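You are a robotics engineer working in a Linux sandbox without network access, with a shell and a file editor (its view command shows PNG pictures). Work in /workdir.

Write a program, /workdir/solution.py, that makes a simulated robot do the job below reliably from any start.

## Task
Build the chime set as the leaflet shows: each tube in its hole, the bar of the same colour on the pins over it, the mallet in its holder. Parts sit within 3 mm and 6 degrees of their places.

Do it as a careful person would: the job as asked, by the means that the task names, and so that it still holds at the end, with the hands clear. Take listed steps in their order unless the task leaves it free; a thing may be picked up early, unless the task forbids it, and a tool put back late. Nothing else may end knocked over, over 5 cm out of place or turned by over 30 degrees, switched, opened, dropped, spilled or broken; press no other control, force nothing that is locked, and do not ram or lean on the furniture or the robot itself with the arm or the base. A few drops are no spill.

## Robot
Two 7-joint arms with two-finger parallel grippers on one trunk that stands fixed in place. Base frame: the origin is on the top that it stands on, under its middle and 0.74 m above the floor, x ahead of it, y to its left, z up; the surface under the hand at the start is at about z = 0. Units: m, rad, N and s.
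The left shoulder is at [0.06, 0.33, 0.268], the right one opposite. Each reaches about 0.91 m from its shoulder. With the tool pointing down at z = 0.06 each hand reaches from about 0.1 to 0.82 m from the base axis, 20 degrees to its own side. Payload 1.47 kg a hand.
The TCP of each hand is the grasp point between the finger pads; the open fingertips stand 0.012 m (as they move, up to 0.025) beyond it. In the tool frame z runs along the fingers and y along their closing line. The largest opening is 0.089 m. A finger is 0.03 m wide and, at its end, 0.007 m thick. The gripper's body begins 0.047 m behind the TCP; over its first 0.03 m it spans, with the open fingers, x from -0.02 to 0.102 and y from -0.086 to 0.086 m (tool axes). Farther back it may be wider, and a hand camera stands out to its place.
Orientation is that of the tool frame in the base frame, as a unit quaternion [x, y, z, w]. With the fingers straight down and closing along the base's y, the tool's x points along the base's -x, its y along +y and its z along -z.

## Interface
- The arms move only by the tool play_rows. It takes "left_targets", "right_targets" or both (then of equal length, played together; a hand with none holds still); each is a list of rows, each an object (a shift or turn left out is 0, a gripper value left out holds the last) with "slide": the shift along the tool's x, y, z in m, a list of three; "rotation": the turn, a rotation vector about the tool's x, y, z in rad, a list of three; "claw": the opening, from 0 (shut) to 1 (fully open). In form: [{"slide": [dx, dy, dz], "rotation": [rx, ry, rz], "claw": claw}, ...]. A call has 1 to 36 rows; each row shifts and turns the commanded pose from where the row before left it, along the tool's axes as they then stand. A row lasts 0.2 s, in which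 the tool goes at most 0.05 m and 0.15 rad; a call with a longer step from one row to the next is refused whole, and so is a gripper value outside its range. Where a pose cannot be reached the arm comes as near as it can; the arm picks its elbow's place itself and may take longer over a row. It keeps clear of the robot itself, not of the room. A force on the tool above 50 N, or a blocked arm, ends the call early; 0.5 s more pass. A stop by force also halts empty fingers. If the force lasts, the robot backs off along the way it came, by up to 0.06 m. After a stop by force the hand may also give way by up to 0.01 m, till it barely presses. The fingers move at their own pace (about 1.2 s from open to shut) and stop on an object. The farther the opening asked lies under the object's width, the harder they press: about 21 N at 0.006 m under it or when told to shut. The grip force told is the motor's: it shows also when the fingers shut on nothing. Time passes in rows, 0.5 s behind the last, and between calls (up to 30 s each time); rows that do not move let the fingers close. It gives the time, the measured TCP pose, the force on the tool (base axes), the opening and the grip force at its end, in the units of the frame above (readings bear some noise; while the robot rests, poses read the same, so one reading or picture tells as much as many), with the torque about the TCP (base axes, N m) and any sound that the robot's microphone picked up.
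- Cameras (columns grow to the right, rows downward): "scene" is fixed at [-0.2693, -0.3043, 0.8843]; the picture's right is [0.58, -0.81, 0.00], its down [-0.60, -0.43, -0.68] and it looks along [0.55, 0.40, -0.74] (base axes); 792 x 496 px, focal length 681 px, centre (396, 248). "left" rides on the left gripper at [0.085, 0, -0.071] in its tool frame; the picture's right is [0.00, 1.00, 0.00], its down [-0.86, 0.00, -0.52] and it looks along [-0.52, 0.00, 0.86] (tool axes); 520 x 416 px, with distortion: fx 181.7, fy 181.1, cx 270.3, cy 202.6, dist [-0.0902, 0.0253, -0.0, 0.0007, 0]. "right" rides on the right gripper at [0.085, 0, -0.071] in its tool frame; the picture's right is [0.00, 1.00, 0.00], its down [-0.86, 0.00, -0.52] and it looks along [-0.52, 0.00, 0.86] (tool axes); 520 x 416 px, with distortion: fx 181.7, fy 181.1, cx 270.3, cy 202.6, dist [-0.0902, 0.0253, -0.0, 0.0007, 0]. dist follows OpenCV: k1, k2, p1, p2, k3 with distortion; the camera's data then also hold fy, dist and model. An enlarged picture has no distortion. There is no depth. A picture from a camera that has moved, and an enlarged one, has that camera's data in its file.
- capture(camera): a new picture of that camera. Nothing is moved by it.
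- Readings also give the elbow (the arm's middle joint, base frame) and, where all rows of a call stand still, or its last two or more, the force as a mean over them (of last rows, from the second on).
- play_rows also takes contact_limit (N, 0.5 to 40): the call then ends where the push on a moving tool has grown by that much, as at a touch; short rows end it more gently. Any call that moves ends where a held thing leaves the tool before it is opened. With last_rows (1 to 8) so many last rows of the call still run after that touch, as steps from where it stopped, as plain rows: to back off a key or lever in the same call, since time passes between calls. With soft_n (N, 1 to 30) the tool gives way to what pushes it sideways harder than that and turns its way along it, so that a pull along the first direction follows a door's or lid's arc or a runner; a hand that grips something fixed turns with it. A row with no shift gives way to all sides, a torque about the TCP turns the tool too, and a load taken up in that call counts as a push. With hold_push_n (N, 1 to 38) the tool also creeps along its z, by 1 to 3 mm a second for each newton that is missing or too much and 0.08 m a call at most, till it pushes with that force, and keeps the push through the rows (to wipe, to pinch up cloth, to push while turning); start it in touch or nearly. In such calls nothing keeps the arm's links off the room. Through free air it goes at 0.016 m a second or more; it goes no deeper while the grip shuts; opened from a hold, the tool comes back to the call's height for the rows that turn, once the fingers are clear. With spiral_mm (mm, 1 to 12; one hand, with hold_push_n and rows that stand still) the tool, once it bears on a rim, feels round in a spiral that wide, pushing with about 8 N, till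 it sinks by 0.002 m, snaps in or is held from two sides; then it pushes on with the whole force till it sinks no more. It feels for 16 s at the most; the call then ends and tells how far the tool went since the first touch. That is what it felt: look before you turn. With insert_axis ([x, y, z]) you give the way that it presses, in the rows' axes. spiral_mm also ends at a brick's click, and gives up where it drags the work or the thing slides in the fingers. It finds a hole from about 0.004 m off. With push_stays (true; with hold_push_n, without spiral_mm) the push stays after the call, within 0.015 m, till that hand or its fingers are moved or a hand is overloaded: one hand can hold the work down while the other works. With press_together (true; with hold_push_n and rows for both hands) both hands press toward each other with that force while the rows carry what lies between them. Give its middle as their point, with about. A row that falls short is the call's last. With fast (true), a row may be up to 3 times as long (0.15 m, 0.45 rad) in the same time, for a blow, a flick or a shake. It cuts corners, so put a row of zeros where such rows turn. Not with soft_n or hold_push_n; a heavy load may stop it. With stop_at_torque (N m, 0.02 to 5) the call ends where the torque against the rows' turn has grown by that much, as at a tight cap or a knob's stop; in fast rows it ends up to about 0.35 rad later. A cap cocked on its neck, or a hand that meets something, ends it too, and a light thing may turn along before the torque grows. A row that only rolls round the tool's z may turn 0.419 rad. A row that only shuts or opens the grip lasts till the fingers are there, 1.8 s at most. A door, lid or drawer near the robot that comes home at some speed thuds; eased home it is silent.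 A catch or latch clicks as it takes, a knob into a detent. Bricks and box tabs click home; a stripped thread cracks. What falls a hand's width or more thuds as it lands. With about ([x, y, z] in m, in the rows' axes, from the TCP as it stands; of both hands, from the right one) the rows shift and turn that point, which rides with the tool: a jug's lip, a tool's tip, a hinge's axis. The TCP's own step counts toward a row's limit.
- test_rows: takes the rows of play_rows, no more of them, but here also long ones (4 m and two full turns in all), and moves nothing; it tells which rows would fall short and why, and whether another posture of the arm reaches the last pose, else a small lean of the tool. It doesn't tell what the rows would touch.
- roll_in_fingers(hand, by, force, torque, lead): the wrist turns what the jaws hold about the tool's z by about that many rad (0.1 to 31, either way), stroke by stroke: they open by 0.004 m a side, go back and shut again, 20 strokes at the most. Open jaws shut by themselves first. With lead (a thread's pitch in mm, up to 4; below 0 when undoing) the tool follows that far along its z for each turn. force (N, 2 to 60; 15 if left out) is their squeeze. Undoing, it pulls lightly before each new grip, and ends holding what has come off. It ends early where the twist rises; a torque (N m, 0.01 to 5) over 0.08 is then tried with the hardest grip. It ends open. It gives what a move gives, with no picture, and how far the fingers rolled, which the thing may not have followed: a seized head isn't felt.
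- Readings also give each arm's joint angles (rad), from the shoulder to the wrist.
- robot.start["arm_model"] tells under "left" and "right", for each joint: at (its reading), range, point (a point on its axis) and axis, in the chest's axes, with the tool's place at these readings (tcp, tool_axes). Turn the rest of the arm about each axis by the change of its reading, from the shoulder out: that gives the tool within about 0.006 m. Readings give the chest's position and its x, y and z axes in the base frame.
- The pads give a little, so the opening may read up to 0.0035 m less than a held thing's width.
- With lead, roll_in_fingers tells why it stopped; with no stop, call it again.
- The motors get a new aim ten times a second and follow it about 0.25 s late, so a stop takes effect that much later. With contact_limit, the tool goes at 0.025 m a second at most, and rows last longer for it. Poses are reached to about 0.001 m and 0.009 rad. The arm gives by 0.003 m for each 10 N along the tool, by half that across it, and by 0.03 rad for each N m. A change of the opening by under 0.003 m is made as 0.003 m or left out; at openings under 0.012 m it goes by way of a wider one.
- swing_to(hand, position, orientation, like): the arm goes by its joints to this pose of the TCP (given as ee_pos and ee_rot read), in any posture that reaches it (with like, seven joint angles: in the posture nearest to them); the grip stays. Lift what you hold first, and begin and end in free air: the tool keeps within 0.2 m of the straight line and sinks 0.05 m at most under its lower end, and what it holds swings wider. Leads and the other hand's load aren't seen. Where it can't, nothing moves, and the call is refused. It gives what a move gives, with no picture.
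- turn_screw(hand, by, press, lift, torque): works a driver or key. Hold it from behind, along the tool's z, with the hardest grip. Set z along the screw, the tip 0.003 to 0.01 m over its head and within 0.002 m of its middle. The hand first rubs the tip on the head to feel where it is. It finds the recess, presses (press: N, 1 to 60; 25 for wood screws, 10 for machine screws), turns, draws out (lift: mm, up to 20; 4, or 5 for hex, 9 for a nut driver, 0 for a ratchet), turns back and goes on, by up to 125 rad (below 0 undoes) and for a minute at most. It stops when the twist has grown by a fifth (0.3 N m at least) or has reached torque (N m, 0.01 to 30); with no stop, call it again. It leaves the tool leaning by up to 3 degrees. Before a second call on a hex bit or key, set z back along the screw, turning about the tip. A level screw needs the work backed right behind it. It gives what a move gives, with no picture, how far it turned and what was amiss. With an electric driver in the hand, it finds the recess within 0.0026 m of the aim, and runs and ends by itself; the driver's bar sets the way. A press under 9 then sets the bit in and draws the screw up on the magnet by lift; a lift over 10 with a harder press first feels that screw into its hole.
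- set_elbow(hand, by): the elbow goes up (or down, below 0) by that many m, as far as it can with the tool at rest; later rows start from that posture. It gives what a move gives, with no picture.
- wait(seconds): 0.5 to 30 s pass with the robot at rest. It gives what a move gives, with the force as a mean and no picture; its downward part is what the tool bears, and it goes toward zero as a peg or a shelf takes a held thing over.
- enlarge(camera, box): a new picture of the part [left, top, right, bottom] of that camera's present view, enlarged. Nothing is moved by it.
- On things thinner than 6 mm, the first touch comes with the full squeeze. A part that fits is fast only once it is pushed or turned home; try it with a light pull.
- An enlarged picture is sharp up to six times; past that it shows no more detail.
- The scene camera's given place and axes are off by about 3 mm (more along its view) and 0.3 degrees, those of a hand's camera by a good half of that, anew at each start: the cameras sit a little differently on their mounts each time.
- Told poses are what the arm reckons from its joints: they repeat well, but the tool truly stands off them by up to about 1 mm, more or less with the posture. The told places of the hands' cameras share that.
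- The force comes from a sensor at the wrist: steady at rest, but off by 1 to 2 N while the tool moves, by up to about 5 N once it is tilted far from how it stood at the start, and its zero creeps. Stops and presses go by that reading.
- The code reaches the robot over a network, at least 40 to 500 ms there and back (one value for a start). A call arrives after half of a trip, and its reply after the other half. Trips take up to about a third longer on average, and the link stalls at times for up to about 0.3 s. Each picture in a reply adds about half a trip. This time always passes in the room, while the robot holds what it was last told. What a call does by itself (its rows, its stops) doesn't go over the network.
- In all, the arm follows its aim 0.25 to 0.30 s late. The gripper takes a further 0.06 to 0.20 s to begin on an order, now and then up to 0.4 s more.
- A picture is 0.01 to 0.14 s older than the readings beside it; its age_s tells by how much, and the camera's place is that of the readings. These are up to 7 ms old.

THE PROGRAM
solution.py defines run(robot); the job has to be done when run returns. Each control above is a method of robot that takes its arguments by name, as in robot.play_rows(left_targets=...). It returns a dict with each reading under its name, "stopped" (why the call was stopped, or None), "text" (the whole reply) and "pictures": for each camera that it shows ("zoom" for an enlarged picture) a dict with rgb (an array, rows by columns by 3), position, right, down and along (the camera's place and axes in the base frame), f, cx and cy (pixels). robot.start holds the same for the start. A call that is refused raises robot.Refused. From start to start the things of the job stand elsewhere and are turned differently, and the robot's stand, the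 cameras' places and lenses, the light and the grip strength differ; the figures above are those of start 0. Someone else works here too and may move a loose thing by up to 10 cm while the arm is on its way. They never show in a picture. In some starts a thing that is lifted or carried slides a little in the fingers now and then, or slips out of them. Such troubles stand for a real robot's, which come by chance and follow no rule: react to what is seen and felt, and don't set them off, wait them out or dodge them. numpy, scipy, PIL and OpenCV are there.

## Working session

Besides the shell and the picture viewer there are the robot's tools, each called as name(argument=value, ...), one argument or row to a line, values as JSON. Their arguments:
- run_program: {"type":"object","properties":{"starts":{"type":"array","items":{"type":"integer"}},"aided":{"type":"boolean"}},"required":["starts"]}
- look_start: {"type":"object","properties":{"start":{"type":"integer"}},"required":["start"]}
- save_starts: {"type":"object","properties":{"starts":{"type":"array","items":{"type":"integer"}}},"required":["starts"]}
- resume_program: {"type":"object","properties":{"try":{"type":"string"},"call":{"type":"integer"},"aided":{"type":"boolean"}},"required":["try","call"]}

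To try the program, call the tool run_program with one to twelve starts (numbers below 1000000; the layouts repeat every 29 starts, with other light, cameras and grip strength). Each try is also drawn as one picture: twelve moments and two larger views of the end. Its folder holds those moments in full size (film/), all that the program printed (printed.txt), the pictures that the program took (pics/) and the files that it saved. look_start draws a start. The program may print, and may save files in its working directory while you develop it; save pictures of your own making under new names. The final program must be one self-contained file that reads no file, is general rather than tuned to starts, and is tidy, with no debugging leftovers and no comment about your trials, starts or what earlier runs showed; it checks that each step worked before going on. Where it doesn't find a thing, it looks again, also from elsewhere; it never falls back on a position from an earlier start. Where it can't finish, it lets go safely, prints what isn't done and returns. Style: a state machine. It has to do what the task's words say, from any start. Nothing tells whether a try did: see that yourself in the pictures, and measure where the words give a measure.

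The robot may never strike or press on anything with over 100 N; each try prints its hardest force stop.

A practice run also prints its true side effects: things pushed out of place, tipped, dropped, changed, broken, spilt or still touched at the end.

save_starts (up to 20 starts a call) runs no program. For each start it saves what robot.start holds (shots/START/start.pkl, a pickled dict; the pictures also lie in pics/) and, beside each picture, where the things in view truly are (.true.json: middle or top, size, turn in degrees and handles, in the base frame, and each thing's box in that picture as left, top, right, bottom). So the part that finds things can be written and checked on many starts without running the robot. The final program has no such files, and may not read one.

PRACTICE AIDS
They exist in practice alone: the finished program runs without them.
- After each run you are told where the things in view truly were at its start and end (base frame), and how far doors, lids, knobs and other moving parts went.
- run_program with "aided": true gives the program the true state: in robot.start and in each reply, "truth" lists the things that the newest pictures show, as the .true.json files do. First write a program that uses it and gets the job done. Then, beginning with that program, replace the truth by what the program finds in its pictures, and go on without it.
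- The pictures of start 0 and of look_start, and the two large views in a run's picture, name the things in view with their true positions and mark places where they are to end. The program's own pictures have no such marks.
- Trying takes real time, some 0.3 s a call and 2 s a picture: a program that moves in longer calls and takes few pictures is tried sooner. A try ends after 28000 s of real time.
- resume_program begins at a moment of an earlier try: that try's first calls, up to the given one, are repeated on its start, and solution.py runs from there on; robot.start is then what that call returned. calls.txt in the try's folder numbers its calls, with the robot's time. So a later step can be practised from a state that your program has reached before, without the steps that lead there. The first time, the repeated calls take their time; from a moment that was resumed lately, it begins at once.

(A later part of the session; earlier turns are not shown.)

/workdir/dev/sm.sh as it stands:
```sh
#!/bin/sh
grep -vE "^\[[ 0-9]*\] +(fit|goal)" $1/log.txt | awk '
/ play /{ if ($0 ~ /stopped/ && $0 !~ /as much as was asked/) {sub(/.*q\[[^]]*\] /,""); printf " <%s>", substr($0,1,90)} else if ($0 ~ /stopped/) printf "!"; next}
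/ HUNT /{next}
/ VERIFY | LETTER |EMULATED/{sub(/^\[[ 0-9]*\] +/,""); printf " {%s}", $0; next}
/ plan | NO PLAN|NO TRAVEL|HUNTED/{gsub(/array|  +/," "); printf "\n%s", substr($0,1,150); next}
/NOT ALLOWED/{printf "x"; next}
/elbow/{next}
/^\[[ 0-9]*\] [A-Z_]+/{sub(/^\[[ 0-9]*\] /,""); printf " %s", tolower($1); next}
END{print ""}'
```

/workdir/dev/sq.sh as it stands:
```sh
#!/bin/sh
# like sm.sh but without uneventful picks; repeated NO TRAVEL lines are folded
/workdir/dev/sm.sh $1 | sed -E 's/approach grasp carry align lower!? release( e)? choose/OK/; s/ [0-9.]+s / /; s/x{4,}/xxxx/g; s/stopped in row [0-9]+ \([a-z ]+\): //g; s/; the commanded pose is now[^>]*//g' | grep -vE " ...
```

run_program(
  starts=[214,215,216,217,218,219,220,221,222,223,224,225],
)

```text
start 214: the program ran to its end; ended at 576 s after 378 calls; force stops 0; side effects: none; picture: runs/034_start214/film.png
truly, at the start (base frame, m): resonator tube middle [0.186, -0.212, 0.05], turned 110.0 degrees; chime bar middle [0.285, 0.307, 0.025], turned -90.0 degrees; resonator tube middle [0.335, -0.17, 0.045], turned -90.0 degrees; chime bar middle [0.285, 0.219, 0.025], turned -90.0 degrees; resonator tube middle [0.167, -0.289, 0.029], turned 40.0 degrees; chime bar middle [0.285, 0.395, 0.025], turned -90.0 degrees; resonator tube middle [0.438, -0.333, 0.014], turned 68.0 degrees; chime bar middle [0.285, 0.263, 0.025], turned -90.0 degrees; resonator tube middle [0.302, -0.219, 0.033], turned -95.0 degrees; chime bar middle [0.285, 0.351, 0.025], turned -90.0 degrees; chime mallet middle [0.34, -0.32, 0.101], turned -90.0 degrees; sliding door middle [0.54, 0.019, 0.301], slid to 0.97 (shut 0.0, open 0.97); chime set leaflet middle [0.456, 0.03, 0.149], turned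 -90.0 degrees; chime frame middle [0.285, 0.027, 0.064], turned -90.0 degrees; chime work board middle [0.285, 0.03, 0.026], turned -90.0 degrees
truly, at the end (base frame, m): resonator tube middle [0.286, 0.128, 0.061], turned 93.0 degrees; chime bar middle [0.285, 0.128, 0.107], turned -90.0 degrees; resonator tube middle [0.286, 0.083, 0.065], turned -136.0 degrees; chime bar middle [0.285, 0.083, 0.107], turned -90.0 degrees; resonator tube middle [0.286, 0.039, 0.069], turned 13.0 degrees; chime bar middle [0.285, 0.038, 0.107], turned -90.0 degrees; resonator tube middle [0.286, -0.007, 0.074], turned -22.0 degrees; chime bar middle [0.285, -0.007, 0.107], turned -90.0 degrees; resonator tube middle [0.285, -0.052, 0.077], turned -124.0 degrees; chime bar middle [0.285, -0.052, 0.107], turned -90.0 degrees; chime mallet middle [0.335, -0.111, 0.146], turned -133.0 degrees; iron middle [0.38, 0.84, 0.156], turned -90.0 degrees
truly, parts that move: sliding door slides from 0 (shut) to 970 (open) mm: 970 at the start, 970 to 970 on the way, 970 at the end
The chime set is built.

start 215: the program ran to its end; ended at 1071 s after 942 calls; force stops 0; side effects: none; picture: runs/034_start215/film.png
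truly, at the start (base frame, m): resonator tube middle [0.154, -0.129, 0.038], turned 116.0 degrees; chime bar middle [0.285, 0.407, 0.025], turned -90.0 degrees; resonator tube middle [0.335, -0.07, 0.045], turned -90.0 degrees; chime bar middle [0.285, 0.319, 0.025], turned -90.0 degrees; resonator tube middle [0.187, -0.282, 0.029], turned 34.0 degrees; chime bar middle [0.285, 0.495, 0.025], turned -90.0 degrees; resonator tube middle [0.403, -0.223, 0.024], turned -70.0 degrees; chime bar middle [0.285, 0.363, 0.025], turned -90.0 degrees; resonator tube middle [0.35, -0.162, 0.033], turned 89.0 degrees; chime bar middle [0.285, 0.451, 0.025], turned -90.0 degrees; chime mallet middle [0.34, -0.22, 0.101], turned -90.0 degrees; sliding door middle [0.54, 0.119, 0.301], slid to 0.97 (shut 0.0, open 0.97); chime set leaflet middle [0.456, 0.13, 0.149], turned -90.0 degrees; chime frame middle [0.285, 0.127, 0.064], turned -90.0 degrees; chime work board middle [0.285, 0.13, 0.026], turned -90.0 degrees
truly, at the end (base frame, m): resonator tube middle [0.285, 0.229, 0.061], turned 72.0 degrees; chime bar middle [0.286, 0.228, 0.107], turned -90.0 degrees; resonator tube middle [0.286, 0.182, 0.065], turned -143.0 degrees; chime bar middle [0.286, 0.183, 0.107], turned -89.0 degrees; resonator tube middle [0.286, 0.138, 0.069], turned 65.0 degrees; chime bar middle [0.285, 0.138, 0.107], turned -90.0 degrees; resonator tube middle [0.286, 0.093, 0.074], turned -108.0 degrees; chime bar middle [0.238, 0.289, 0.02], turned 90.0 degrees; resonator tube middle [0.286, 0.048, 0.077], turned 72.0 degrees; chime bar middle [0.286, 0.048, 0.107], turned -90.0 degrees; chime mallet middle [0.335, -0.011, 0.146], turned -149.0 degrees; chime frame middle [0.285, 0.127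, 0.064], turned -90.0 degrees; sliding door middle [0.54, 0.119, 0.301], slid to 0.97 (shut 0.0, open 0.97); chime set leaflet middle [0.456, 0.13, 0.149], turned -90.0 degrees
truly, parts that move: sliding door slides from 0 (shut) to 970 (open) mm: 970 at the start, 970 to 970 on the way, 970 at the end
Not in place: green bar.

start 216: the program ran to its end; ended at 456 s after 315 calls; force stops 0; side effects: none; picture: runs/034_start216/film.png
truly, at the start (base frame, m): resonator tube middle [0.146, -0.149, 0.014], turned 94.0 degrees; chime bar middle [0.285, 0.407, 0.025], turned -90.0 degrees; resonator tube middle [0.309, -0.09, 0.045], turned -155.0 degrees; chime bar middle [0.285, 0.319, 0.025], turned -90.0 degrees; resonator tube middle [0.281, -0.205, 0.041], turned -156.0 degrees; chime bar middle [0.285, 0.495, 0.025], turned -90.0 degrees; resonator tube middle [0.25, -0.065, 0.036], turned -90.0 degrees; chime bar middle [0.285, 0.363, 0.025], turned -90.0 degrees; resonator tube middle [0.168, -0.017, 0.021], turned -159.0 degrees; chime bar middle [0.285, 0.451, 0.025], turned -90.0 degrees; chime mallet middle [0.34, -0.22, 0.101], turned -90.0 degrees; sliding door middle [0.54, 0.119, 0.301], slid to 0.97 (shut 0.0, open 0.97); chime set leaflet middle [0.456, 0.13, 0.149], turned -90.0 degrees; chime frame middle [0.285, 0.127, 0.064], turned -90.0 degrees; chime work board middle [0.285, 0.13, 0.026], turned -90.0 degrees
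truly, at the end (base frame, m): resonator tube middle [0.286, 0.228, 0.061], turned 12.0 degrees; chime bar middle [0.285, 0.228, 0.107], turned -90.0 degrees; resonator tube middle [0.285, 0.184, 0.065], turned 160.0 degrees; chime bar middle [0.286, 0.183, 0.107], turned -90.0 degrees; resonator tube middle [0.285, 0.138, 0.069], turned -93.0 degrees; chime bar middle [0.286, 0.138, 0.107], turned -90.0 degrees; resonator tube middle [0.285, 0.092, 0.074], turned -144.0 degrees; chime bar middle [0.285, 0.093, 0.107], turned -90.0 degrees; resonator tube middle [0.285, 0.049, 0.077], turned 126.0 degrees; chime bar middle [0.285, 0.048, 0.107], turned -90.0 degrees; chime mallet middle [0.336, -0.01, 0.146], turned -105.0 degrees; chime frame middle [0.285, 0.127, 0.064], turned -90.0 degrees; sliding door middle [0.54, 0.119, 0.301], slid to 0.97 (shut 0.0, open 0.97); chime set leaflet middle [0.456, 0.13, 0.149], turned -90.0 degrees
truly, parts that move: sliding door slides from 0 (shut) to 970 (open) mm: 970 at the start, 970 to 970 on the way, 970 at the end
The chime set is built.

start 217: the program ran to its end; ended at 713 s after 419 calls; force stops 0; side effects: none; picture: runs/034_start217/film.png
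truly, at the start (base frame, m): resonator tube middle [0.235, -0.13, 0.05], turned -90.0 degrees; chime bar middle [0.285, 0.407, 0.025], turned -90.0 degrees; resonator tube middle [0.349, -0.085, 0.045], turned 10.0 degrees; chime bar middle [0.285, 0.319, 0.025], turned -90.0 degrees; resonator tube middle [0.263, -0.235, 0.041], turned 37.0 degrees; chime bar middle [0.285, 0.495, 0.025], turned -90.0 degrees; resonator tube middle [0.286, -0.057, 0.036], turned 144.0 degrees; chime bar middle [0.285, 0.363, 0.025], turned -90.0 degrees; resonator tube middle [0.401, -0.144, 0.021], turned -144.0 degrees; chime bar middle [0.285, 0.451, 0.025], turned -90.0 degrees; chime mallet middle [0.34, -0.22, 0.101], turned -90.0 degrees; sliding door middle [0.54, 0.119, 0.301], slid to 0.97 (shut 0.0, open 0.97); chime set leaflet middle [0.456, 0.13, 0.149], turned -90.0 degrees; chime frame middle [0.285, 0.127, 0.064], turned -90.0 degrees; chime work board middle [0.285, 0.13, 0.026], turned -90.0 degrees
truly, at the end (base frame, m): resonator tube middle [0.285, 0.227, 0.061], turned -155.0 degrees; chime bar middle [0.285, 0.226, 0.107], turned -91.0 degrees; resonator tube middle [0.284, 0.181, 0.065], turned -34.0 degrees; chime bar middle [0.284, 0.181, 0.107], turned -91.0 degrees; resonator tube middle [0.282, 0.138, 0.069], turned 7.0 degrees; chime bar middle [0.283, 0.137, 0.107], turned -91.0 degrees; resonator tube middle [0.283, 0.093, 0.074], turned -18.0 degrees; chime bar middle [0.282, 0.092, 0.107], turned -91.0 degrees; resonator tube middle [0.281, 0.048, 0.077], turned -42.0 degrees; chime bar middle [0.282, 0.047, 0.107], turned -91.0 degrees; chime mallet middle [0.331, -0.013, 0.146], turned -107.0 degrees; chime frame middle [0.283, 0.126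, 0.064], turned -91.0 degrees; sliding door middle [0.54, 0.119, 0.301], slid to 0.97 (shut 0.0, open 0.97); chime set leaflet middle [0.456, 0.13, 0.149], turned -90.0 degrees
truly, parts that move: sliding door slides from 0 (shut) to 970 (open) mm: 970 at the start, 970 to 970 on the way, 970 at the end
The chime set is built.

start 218: the program ran to its end; ended at 471 s after 333 calls; force stops 0; side effects: none; picture: runs/034_start218/film.png
truly, at the start (base frame, m): resonator tube middle [0.169, -0.108, 0.038], turned 57.0 degrees; chime bar middle [0.285, 0.407, 0.025], turned -90.0 degrees; resonator tube middle [0.338, -0.058, 0.045], turned -23.0 degrees; chime bar middle [0.285, 0.319, 0.025], turned -90.0 degrees; resonator tube middle [0.262, -0.279, 0.029], turned -34.0 degrees; chime bar middle [0.285, 0.495, 0.025], turned -90.0 degrees; resonator tube middle [0.144, -0.043, 0.014], turned -86.0 degrees; chime bar middle [0.285, 0.363, 0.025], turned -90.0 degrees; resonator tube middle [0.317, -0.171, 0.033], turned -175.0 degrees; chime bar middle [0.285, 0.451, 0.025], turned -90.0 degrees; chime mallet middle [0.34, -0.22, 0.101], turned -90.0 degrees; sliding door middle [0.54, 0.119, 0.301], slid to 0.97 (shut 0.0, open 0.97); chime set leaflet middle [0.456, 0.13, 0.149], turned -90.0 degrees; chime frame middle [0.285, 0.127, 0.064], turned -90.0 degrees; chime work board middle [0.285, 0.13, 0.026], turned -90.0 degrees
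truly, at the end (base frame, m): resonator tube middle [0.285, 0.228, 0.061], turned -1.0 degrees; chime bar middle [0.286, 0.228, 0.107], turned -90.0 degrees; resonator tube middle [0.286, 0.182, 0.065], turned -101.0 degrees; chime bar middle [0.284, 0.183, 0.107], turned -90.0 degrees; resonator tube middle [0.286, 0.139, 0.069], turned -33.0 degrees; chime bar middle [0.286, 0.138, 0.107], turned -90.0 degrees; resonator tube middle [0.286, 0.093, 0.074], turned 122.0 degrees; chime bar middle [0.285, 0.093, 0.107], turned -90.0 degrees; resonator tube middle [0.285, 0.049, 0.077], turned 123.0 degrees; chime bar middle [0.286, 0.047, 0.107], turned -90.0 degrees; chime mallet middle [0.336, -0.011, 0.146], turned 169.0 degrees; chime frame middle [0.285, 0.127, 0.064], turned -90.0 degrees; sliding door middle [0.54, 0.119, 0.301], slid to 0.97 (shut 0.0, open 0.97); chime set leaflet middle [0.456, 0.13, 0.149], turned -90.0 degrees
truly, parts that move: sliding door slides from 0 (shut) to 970 (open) mm: 970 at the start, 970 to 970 on the way, 970 at the end
The chime set is built.

start 219: the program ran to its end; ended at 577 s after 405 calls; force stops 0; side effects: none; picture: runs/034_start219/film.png
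truly, at the start (base frame, m): resonator tube middle [0.139, -0.152, 0.014], turned 86.0 degrees; chime bar middle [0.285, 0.357, 0.025], turned -90.0 degrees; resonator tube middle [0.372, -0.129, 0.045], turned -177.0 degrees; chime bar middle [0.285, 0.269, 0.025], turned -90.0 degrees; resonator tube middle [0.286, -0.328, 0.029], turned 40.0 degrees; chime bar middle [0.285, 0.445, 0.025], turned -90.0 degrees; resonator tube middle [0.168, -0.117, 0.024], turned 159.0 degrees; chime bar middle [0.285, 0.313, 0.025], turned -90.0 degrees; resonator tube middle [0.33, -0.195, 0.033], turned -90.0 degrees; chime bar middle [0.285, 0.401, 0.025], turned -90.0 degrees; chime mallet middle [0.34, -0.27, 0.101], turned -90.0 degrees; sliding door middle [0.54, 0.069, 0.301], slid to 0.97 (shut 0.0, open 0.97); chime set leaflet middle [0.457, 0.114, 0.149], turned -90.0 degrees; chime frame middle [0.285, 0.077, 0.064], turned -90.0 degrees; chime work board middle [0.285, 0.08, 0.026], turned -90.0 degrees
truly, at the end (base frame, m): resonator tube middle [0.284, 0.177, 0.061], turned 88.0 degrees; chime bar middle [0.285, 0.178, 0.107], turned -90.0 degrees; resonator tube middle [0.286, 0.132, 0.065], turned 179.0 degrees; chime bar middle [0.285, 0.133, 0.107], turned -90.0 degrees; resonator tube middle [0.286, 0.088, 0.069], turned 51.0 degrees; chime bar middle [0.285, 0.088, 0.107], turned -90.0 degrees; resonator tube middle [0.286, 0.042, 0.074], turned 101.0 degrees; chime bar middle [0.284, 0.043, 0.107], turned -90.0 degrees; resonator tube middle [0.285, -0.003, 0.077], turned -118.0 degrees; chime bar middle [0.285, -0.002, 0.107], turned -90.0 degrees; chime mallet middle [0.335, -0.061, 0.146], turned 92.0 degrees
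truly, parts that move: sliding door slides from 0 (shut) to 970 (open) mm: 970 at the start, 970 to 970 on the way, 970 at the end
The chime set is built.

start 220: the program ran to its end; ended at 486 s after 365 calls; force stops 0; side effects: none; picture: runs/034_start220/film.png
truly, at the start (base frame, m): resonator tube middle [0.165, -0.095, 0.038], turned 5.0 degrees; chime bar middle [0.285, 0.407, 0.025], turned -90.0 degrees; resonator tube middle [0.308, -0.055, 0.045], turned -45.0 degrees; chime bar middle [0.285, 0.319, 0.025], turned -90.0 degrees; resonator tube middle [0.264, -0.239, 0.041], turned 144.0 degrees; chime bar middle [0.285, 0.495, 0.025], turned -90.0 degrees; resonator tube middle [0.382, -0.135, 0.036], turned -24.0 degrees; chime bar middle [0.285, 0.363, 0.025], turned -90.0 degrees; resonator tube middle [0.301, -0.134, 0.033], turned -54.0 degrees; chime bar middle [0.285, 0.451, 0.025], turned -90.0 degrees; chime mallet middle [0.34, -0.22, 0.101], turned -90.0 degrees; sliding door middle [0.54, 0.119, 0.301], slid to 0.97 (shut 0.0, open 0.97); chime set leaflet middle [0.456, 0.13, 0.149], turned -90.0 degrees; chime frame middle [0.285, 0.127, 0.064], turned -90.0 degrees; chime work board middle [0.285, 0.13, 0.026], turned -90.0 degrees
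truly, at the end (base frame, m): resonator tube middle [0.286, 0.229, 0.061], turned -10.0 degrees; chime bar middle [0.286, 0.228, 0.107], turned -90.0 degrees; resonator tube middle [0.286, 0.184, 0.065], turned -80.0 degrees; chime bar middle [0.285, 0.182, 0.107], turned -90.0 degrees; resonator tube middle [0.285, 0.138, 0.069], turned 145.0 degrees; chime bar middle [0.286, 0.138, 0.107], turned -90.0 degrees; resonator tube middle [0.285, 0.093, 0.074], turned -21.0 degrees; chime bar middle [0.285, 0.093, 0.107], turned -90.0 degrees; resonator tube middle [0.286, 0.047, 0.077], turned -102.0 degrees; chime bar middle [0.286, 0.048, 0.107], turned -90.0 degrees; chime mallet middle [0.335, -0.01, 0.146], turned -178.0 degrees; chime frame middle [0.285, 0.127, 0.064], turned -90.0 degrees; sliding door middle [0.54, 0.119, 0.301], slid to 0.97 (shut 0.0, open 0.97); chime set leaflet middle [0.456, 0.13, 0.149], turned -90.0 degrees
truly, parts that move: sliding door slides from 0 (shut) to 970 (open) mm: 970 at the start, 970 to 970 on the way, 970 at the end
The chime set is built.

start 221: the program ran to its end; ended at 427 s after 305 calls; force stops 0; side effects: none; picture: runs/034_start221/film.png
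truly, at the start (base frame, m): resonator tube middle [0.235, -0.08, 0.05], turned -90.0 degrees; chime bar middle [0.285, 0.457, 0.025], turned -90.0 degrees; resonator tube middle [0.335, -0.02, 0.045], turned -90.0 degrees; chime bar middle [0.285, 0.369, 0.025], turned -90.0 degrees; resonator tube middle [0.187, -0.158, 0.041], turned 38.0 degrees; chime bar middle [0.285, 0.545, 0.025], turned -90.0 degrees; resonator tube middle [0.223, -0.029, 0.036], turned -108.0 degrees; chime bar middle [0.285, 0.413, 0.025], turned -90.0 degrees; resonator tube middle [0.287, -0.058, 0.033], turned 121.0 degrees; chime bar middle [0.285, 0.501, 0.025], turned -90.0 degrees; chime mallet middle [0.34, -0.17, 0.101], turned -90.0 degrees; sliding door middle [0.54, 0.169, 0.301], slid to 0.97 (shut 0.0, open 0.97); chime set leaflet middle [0.46, 0.168, 0.149], turned -90.0 degrees; chime frame middle [0.285, 0.177, 0.064], turned -90.0 degrees; chime work board middle [0.285, 0.18, 0.026], turned -90.0 degrees
truly, at the end (base frame, m): resonator tube middle [0.286, 0.278, 0.061], turned -131.0 degrees; chime bar middle [0.285, 0.278, 0.107], turned -90.0 degrees; resonator tube middle [0.286, 0.232, 0.065], turned -136.0 degrees; chime bar middle [0.286, 0.233, 0.107], turned -90.0 degrees; resonator tube middle [0.286, 0.188, 0.069], turned -9.0 degrees; chime bar middle [0.285, 0.189, 0.107], turned -90.0 degrees; resonator tube middle [0.286, 0.143, 0.074], turned -170.0 degrees; chime bar middle [0.285, 0.143, 0.107], turned -90.0 degrees; resonator tube middle [0.285, 0.099, 0.077], turned 74.0 degrees; chime bar middle [0.286, 0.099, 0.107], turned -90.0 degrees; chime mallet middle [0.336, 0.04, 0.146], turned 135.0 degrees; chime frame middle [0.285, 0.177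, 0.064], turned -90.0 degrees; sliding door middle [0.54, 0.169, 0.301], slid to 0.97 (shut 0.0, open 0.97); chime set leaflet middle [0.46, 0.168, 0.149], turned -90.0 degrees; chime work board middle [0.285, 0.18, 0.026], turned -90.0 degrees
truly, parts that move: sliding door slides from 0 (shut) to 970 (open) mm: 970 at the start, 970 to 970 on the way, 970 at the end
The chime set is built.

start 222: the program ran to its end; ended at 458 s after 299 calls; force stops 0; side effects: none; picture: runs/034_start222/film.png
truly, at the start (base frame, m): resonator tube middle [0.148, -0.107, 0.038], turned -56.0 degrees; chime bar middle [0.285, 0.407, 0.025], turned -90.0 degrees; resonator tube middle [0.354, -0.089, 0.045], turned -124.0 degrees; chime bar middle [0.285, 0.319, 0.025], turned -90.0 degrees; resonator tube middle [0.224, -0.303, 0.014], turned -5.0 degrees; chime bar middle [0.285, 0.495, 0.025], turned -90.0 degrees; resonator tube middle [0.224, -0.075, 0.036], turned 176.0 degrees; chime bar middle [0.285, 0.363, 0.025], turned -90.0 degrees; resonator tube middle [0.292, -0.079, 0.033], turned 0.0 degrees; chime bar middle [0.285, 0.451, 0.025], turned -90.0 degrees; chime mallet middle [0.34, -0.22, 0.101], turned -90.0 degrees; sliding door middle [0.54, 0.119, 0.301], slid to 0.97 (shut 0.0, open 0.97); chime set leaflet middle [0.456, 0.13, 0.149], turned -90.0 degrees; chime frame middle [0.285, 0.127, 0.064], turned -90.0 degrees; chime work board middle [0.285, 0.13, 0.026], turned -90.0 degrees
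truly, at the end (base frame, m): resonator tube middle [0.285, 0.228, 0.061], turned -99.0 degrees; chime bar middle [0.285, 0.228, 0.107], turned -90.0 degrees; resonator tube middle [0.285, 0.183, 0.065], turned 177.0 degrees; chime bar middle [0.285, 0.183, 0.107], turned -90.0 degrees; resonator tube middle [0.286, 0.138, 0.069], turned 52.0 degrees; chime bar middle [0.285, 0.138, 0.107], turned -90.0 degrees; resonator tube middle [0.285, 0.093, 0.074], turned 162.0 degrees; chime bar middle [0.286, 0.093, 0.107], turned -90.0 degrees; resonator tube middle [0.286, 0.049, 0.077], turned -42.0 degrees; chime bar middle [0.286, 0.047, 0.107], turned -90.0 degrees; chime mallet middle [0.335, -0.01, 0.146], turned -106.0 degrees; chime frame middle [0.285, 0.127, 0.064], turned -90.0 degrees; sliding door middle [0.54, 0.119, 0.301], slid to 0.97 (shut 0.0, open 0.97); chime set leaflet middle [0.456, 0.13, 0.149], turned -90.0 degrees
truly, parts that move: sliding door slides from 0 (shut) to 970 (open) mm: 970 at the start, 970 to 970 on the way, 970 at the end
The chime set is built.

start 223: the program ran to its end; ended at 539 s after 357 calls; force stops 0; side effects: none; picture: runs/034_start223/film.png
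truly, at the start (base frame, m): resonator tube middle [0.137, -0.13, 0.038], turned -33.0 degrees; chime bar middle [0.285, 0.407, 0.025], turned -90.0 degrees; resonator tube middle [0.31, -0.059, 0.045], turned -167.0 degrees; chime bar middle [0.285, 0.319, 0.025], turned -90.0 degrees; resonator tube middle [0.261, -0.177, 0.041], turned -161.0 degrees; chime bar middle [0.285, 0.495, 0.025], turned -90.0 degrees; resonator tube middle [0.158, 0.078, 0.014], turned 66.0 degrees; chime bar middle [0.285, 0.363, 0.025], turned -90.0 degrees; resonator tube middle [0.403, -0.146, 0.021], turned -69.0 degrees; chime bar middle [0.285, 0.451, 0.025], turned -90.0 degrees; chime mallet middle [0.34, -0.22, 0.101], turned -90.0 degrees; sliding door middle [0.54, 0.119, 0.301], slid to 0.97 (shut 0.0, open 0.97); chime set leaflet middle [0.456, 0.13, 0.149], turned -90.0 degrees; chime frame middle [0.285, 0.127, 0.064], turned -90.0 degrees; chime work board middle [0.285, 0.13, 0.026], turned -90.0 degrees
truly, at the end (base frame, m): resonator tube middle [0.285, 0.227, 0.061], turned -63.0 degrees; chime bar middle [0.285, 0.228, 0.107], turned -90.0 degrees; resonator tube middle [0.285, 0.184, 0.065], turned 143.0 degrees; chime bar middle [0.285, 0.183, 0.107], turned -90.0 degrees; resonator tube middle [0.285, 0.139, 0.069], turned 153.0 degrees; chime bar middle [0.285, 0.138, 0.107], turned -90.0 degrees; resonator tube middle [0.286, 0.093, 0.074], turned 86.0 degrees; chime bar middle [0.285, 0.093, 0.107], turned -90.0 degrees; resonator tube middle [0.284, 0.048, 0.077], turned 21.0 degrees; chime bar middle [0.286, 0.048, 0.107], turned -90.0 degrees; chime mallet middle [0.336, -0.011, 0.146], turned -150.0 degrees; chime frame middle [0.285, 0.127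, 0.064], turned -90.0 degrees; sliding door middle [0.54, 0.119, 0.301], slid to 0.97 (shut 0.0, open 0.97); chime set leaflet middle [0.456, 0.13, 0.149], turned -90.0 degrees
truly, parts that move: sliding door slides from 0 (shut) to 970 (open) mm: 970 at the start, 970 to 970 on the way, 970 at the end
The chime set is built.

start 224: the program ran to its end; ended at 651 s after 425 calls; force stops 0; side effects: none; picture: runs/034_start224/film.png
truly, at the start (base frame, m): resonator tube middle [0.149, -0.108, 0.038], turned 107.0 degrees; chime bar middle [0.285, 0.407, 0.025], turned -90.0 degrees; resonator tube middle [0.37, -0.055, 0.045], turned 12.0 degrees; chime bar middle [0.285, 0.319, 0.025], turned -90.0 degrees; resonator tube middle [0.155, -0.22, 0.014], turned 89.0 degrees; chime bar middle [0.285, 0.495, 0.025], turned -90.0 degrees; resonator tube middle [0.282, -0.124, 0.036], turned -88.0 degrees; chime bar middle [0.285, 0.363, 0.025], turned -90.0 degrees; resonator tube middle [0.402, -0.164, 0.021], turned -157.0 degrees; chime bar middle [0.285, 0.451, 0.025], turned -90.0 degrees; chime mallet middle [0.34, -0.22, 0.101], turned -90.0 degrees; sliding door middle [0.54, 0.119, 0.301], slid to 0.97 (shut 0.0, open 0.97); chime set leaflet middle [0.456, 0.13, 0.149], turned -90.0 degrees; chime frame middle [0.285, 0.127, 0.064], turned -90.0 degrees; chime work board middle [0.285, 0.13, 0.026], turned -90.0 degrees
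truly, at the end (base frame, m): resonator tube middle [0.286, 0.227, 0.061], turned 96.0 degrees; chime bar middle [0.285, 0.228, 0.107], turned -90.0 degrees; resonator tube middle [0.285, 0.184, 0.065], turned 53.0 degrees; chime bar middle [0.285, 0.183, 0.107], turned -90.0 degrees; resonator tube middle [0.285, 0.138, 0.069], turned -141.0 degrees; chime bar middle [0.285, 0.138, 0.107], turned -90.0 degrees; resonator tube middle [0.285, 0.093, 0.074], turned -133.0 degrees; chime bar middle [0.285, 0.092, 0.107], turned -90.0 degrees; resonator tube middle [0.285, 0.047, 0.077], turned 158.0 degrees; chime bar middle [0.285, 0.048, 0.107], turned -90.0 degrees; chime mallet middle [0.335, -0.01, 0.146], turned -163.0 degrees; chime frame middle [0.285, 0.127, 0.064], turned -90.0 degrees; sliding door middle [0.54, 0.119, 0.301], slid to 0.97 (shut 0.0, open 0.97); chime set leaflet middle [0.456, 0.13, 0.149], turned -90.0 degrees
truly, parts that move: sliding door slides from 0 (shut) to 970 (open) mm: 970 at the start, 970 to 970 on the way, 970 at the end
The chime set is built.

start 225: the program ran to its end; ended at 511 s after 344 calls; force stops 0; side effects: none; picture: runs/034_start225/film.png
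truly, at the start (base frame, m): resonator tube middle [0.229, -0.108, 0.05], turned 8.0 degrees; chime bar middle [0.285, 0.407, 0.025], turned -90.0 degrees; resonator tube middle [0.335, -0.07, 0.045], turned -90.0 degrees; chime bar middle [0.285, 0.319, 0.025], turned -90.0 degrees; resonator tube middle [0.25, -0.263, 0.041], turned -4.0 degrees; chime bar middle [0.285, 0.495, 0.025], turned -90.0 degrees; resonator tube middle [0.299, -0.134, 0.036], turned 87.0 degrees; chime bar middle [0.285, 0.363, 0.025], turned -90.0 degrees; resonator tube middle [0.409, -0.116, 0.014], turned 138.0 degrees; chime bar middle [0.285, 0.451, 0.025], turned -90.0 degrees; chime mallet middle [0.34, -0.22, 0.101], turned -90.0 degrees; sliding door middle [0.54, 0.119, 0.301], slid to 0.97 (shut 0.0, open 0.97); chime set leaflet middle [0.456, 0.13, 0.149], turned -90.0 degrees; chime frame middle [0.285, 0.127, 0.064], turned -90.0 degrees; chime work board middle [0.285, 0.13, 0.026], turned -90.0 degrees
truly, at the end (base frame, m): resonator tube middle [0.286, 0.227, 0.061], turned 9.0 degrees; chime bar middle [0.285, 0.228, 0.107], turned -90.0 degrees; resonator tube middle [0.285, 0.184, 0.065], turned -135.0 degrees; chime bar middle [0.285, 0.183, 0.107], turned -90.0 degrees; resonator tube middle [0.284, 0.138, 0.069], turned 1.0 degrees; chime bar middle [0.285, 0.138, 0.107], turned -90.0 degrees; resonator tube middle [0.286, 0.092, 0.074], turned 59.0 degrees; chime bar middle [0.285, 0.093, 0.107], turned -90.0 degrees; resonator tube middle [0.286, 0.048, 0.077], turned 0.0 degrees; chime bar middle [0.286, 0.048, 0.107], turned -90.0 degrees; chime mallet middle [0.336, -0.012, 0.146], turned -105.0 degrees; chime frame middle [0.285, 0.127, 0.064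], turned -90.0 degrees; sliding door middle [0.54, 0.119, 0.301], slid to 0.97 (shut 0.0, open 0.97); chime set leaflet middle [0.456, 0.13, 0.149], turned -90.0 degrees
truly, parts that move: sliding door slides from 0 (shut) to 970 (open) mm: 970 at the start, 970 to 970 on the way, 970 at the end
The chime set is built.
```

```bash
cd /workdir; for s in 215 217; do echo == $s; dev/sq.sh runs/034_start$s | grep -v "no easy plan" | cut -c1-260; done; grep -c "out of reach" runs/034_*/log.txt
```

```text
== 215
 find_frame survey choose
[ 199 153] plan green tube right seat at[ 402.3 -222.3 58.9] [-150 0 0] w30/42 c0.1 m12 approach grasp carry align carry align lower release choose
[ 281 226] plan green bar left seat at[284.7 363.7 44.6] [180 0 0] w26/38 c1.7 m12 approach grasp carry <the held thing left the tool> recover {VERIFY v42 n4 green bar q0.92 1}
[ 343 279] HUNTED green bar [ 1.1 155.8 24.1] z[ -0.2 -31.7 47.7] yaw-180.0 [] ['orange bar'] {VERIFY v50 n4 orange bar q0.88 149}
[ 387 318] HUNTED orange bar [ 1.4 184. 27.1] z[-0.1 0.1 57.3] yaw-2.0 [] [] choose
[ 534 450] NO PLAN green bar [285.1 294.6 24.1] z[ -0.2 -31.7 47.7] yaw-179.9 1.3s
[ 586 461] NO PLAN to rescue green bar {VERIFY v74 n4 green bar q0.95 3}
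[ 633 515] HUNTED green bar [ 1.4 154.9 23.8] z[ 0. -29.9 48.9] yaw179.8 [] [] choose
[ 634 515] NO PLAN green bar [285.4 293.7 23.8] z[ 0.1 -29.9 48.9] yaw179.8 1.2s
[ 648 530] plan green bar left RESCUE push [-52. 0.2 0. ] at[360.9 298.3 47.6] [-90 0 0] c0.7 approach push recover {VERIFY v82 n4 green bar q0.98 1}
[ 703 582] HUNTED green bar [-46.5 150. 22.2] z[ 0.1 -24.1 52. ] yaw179.9 [] [] choose
[ 726 595] NO PLAN green bar [237.6 288.7 22.2] z[ 0.1 -24.1 52. ] yaw179.9 23.3sxxxx
[ 953 595] NO PLAN to rescue green bar {VERIFY v90 n4 green bar q0.98 0}
[ 990 717] HUNTED green bar [-46.5 150. 21.8] z[ 0.1 -24.3 51.9] yaw179.9 [] [] choose
[1001 728] NO PLAN green bar [237.6 288.8 21.8] z[ 0.1 -24.3 51.9] yaw180.0 10.8sxxx
[1204 728] NO PLAN to rescue green bar {VERIFY v98 n4 green bar q0.98 1}
[1239 845] HUNTED green bar [-46.5 149.8 22.1] z[ 0.1 -23.8 52.1] yaw179.8 [] [] choose
[1263 858] NO PLAN green bar [237.6 288.5 22.1] z[ 0.1 -23.8 52.1] yaw179.9 23.7sxxxx
[1499 858] NO PLAN to rescue green bar {VERIFY v106 n4 green bar q0.98 1}
[1541 983] HUNTED green bar [-46.4 150. 22.1] z[ -0. -24.4 51.8] yaw179.9 [] [] choose
[1544 994] plan mallet right seat at[ 338.7 -219.1 186.2] [-165 0 0] w24/36 c0.0 m12 approach grasp carry align lower nestle release choose
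[1576 1028] plan mallet right seat at[329.8 -9.2 230.9] [-135 0 0] w24/36 c0.0 m12 approach grasp carry align lower nestle release choose check finish
== 217
 find_frame survey choose
[ 84 60] plan green tube right seat at[284.8 -56.1 71. ] [-135 0 0] w30/42 c0.0 m12 approach grasp carry <the held thing left the tool> recover {VERIFY v26 n4 green tube q0.86 7}
[ 193 140] HUNTED green tube [ 34.2 -150. 27.9] z[19.7 53.6 4.7] yaw-19.0 [] [] choose
[ 360 289] plan green tube left lay down at[304.5 -47.5 43.9] [70 3 0] w25/37 c0.9 m12 approach grasp carry <the held thing left the tool> recover {VERIFY v47 n4 green tube q0.85 1}
[ 449 376] HUNTED green tube [ -60.4 -287.8 28. ] z[ -2.6 -57.1 4.1] yaw-1.5 [] [] choosexxxx
[ 461 394] plan green tube left stand up at[ 223.1 -147.5 44.3] [ 87 -26 0] w30/42 c0.9 m12 OK
[ 712 664] plan mallet right seat at[ 338.2 -219.5 186.2] [-165 0 0] w24/36 c0.0 m12 approach grasp carry align lower nestle release choose check finish
runs/034_start214/log.txt:0
runs/034_start215/log.txt:0
runs/034_start216/log.txt:0
runs/034_start217/log.txt:0
runs/034_start218/log.txt:0
runs/034_start219/log.txt:0
runs/034_start220/log.txt:0
runs/034_start221/log.txt:0
runs/034_start222/log.txt:0
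runs/034_start223/log.txt:0
runs/034_start224/log.txt:0
runs/034_start225/log.txt:0
```

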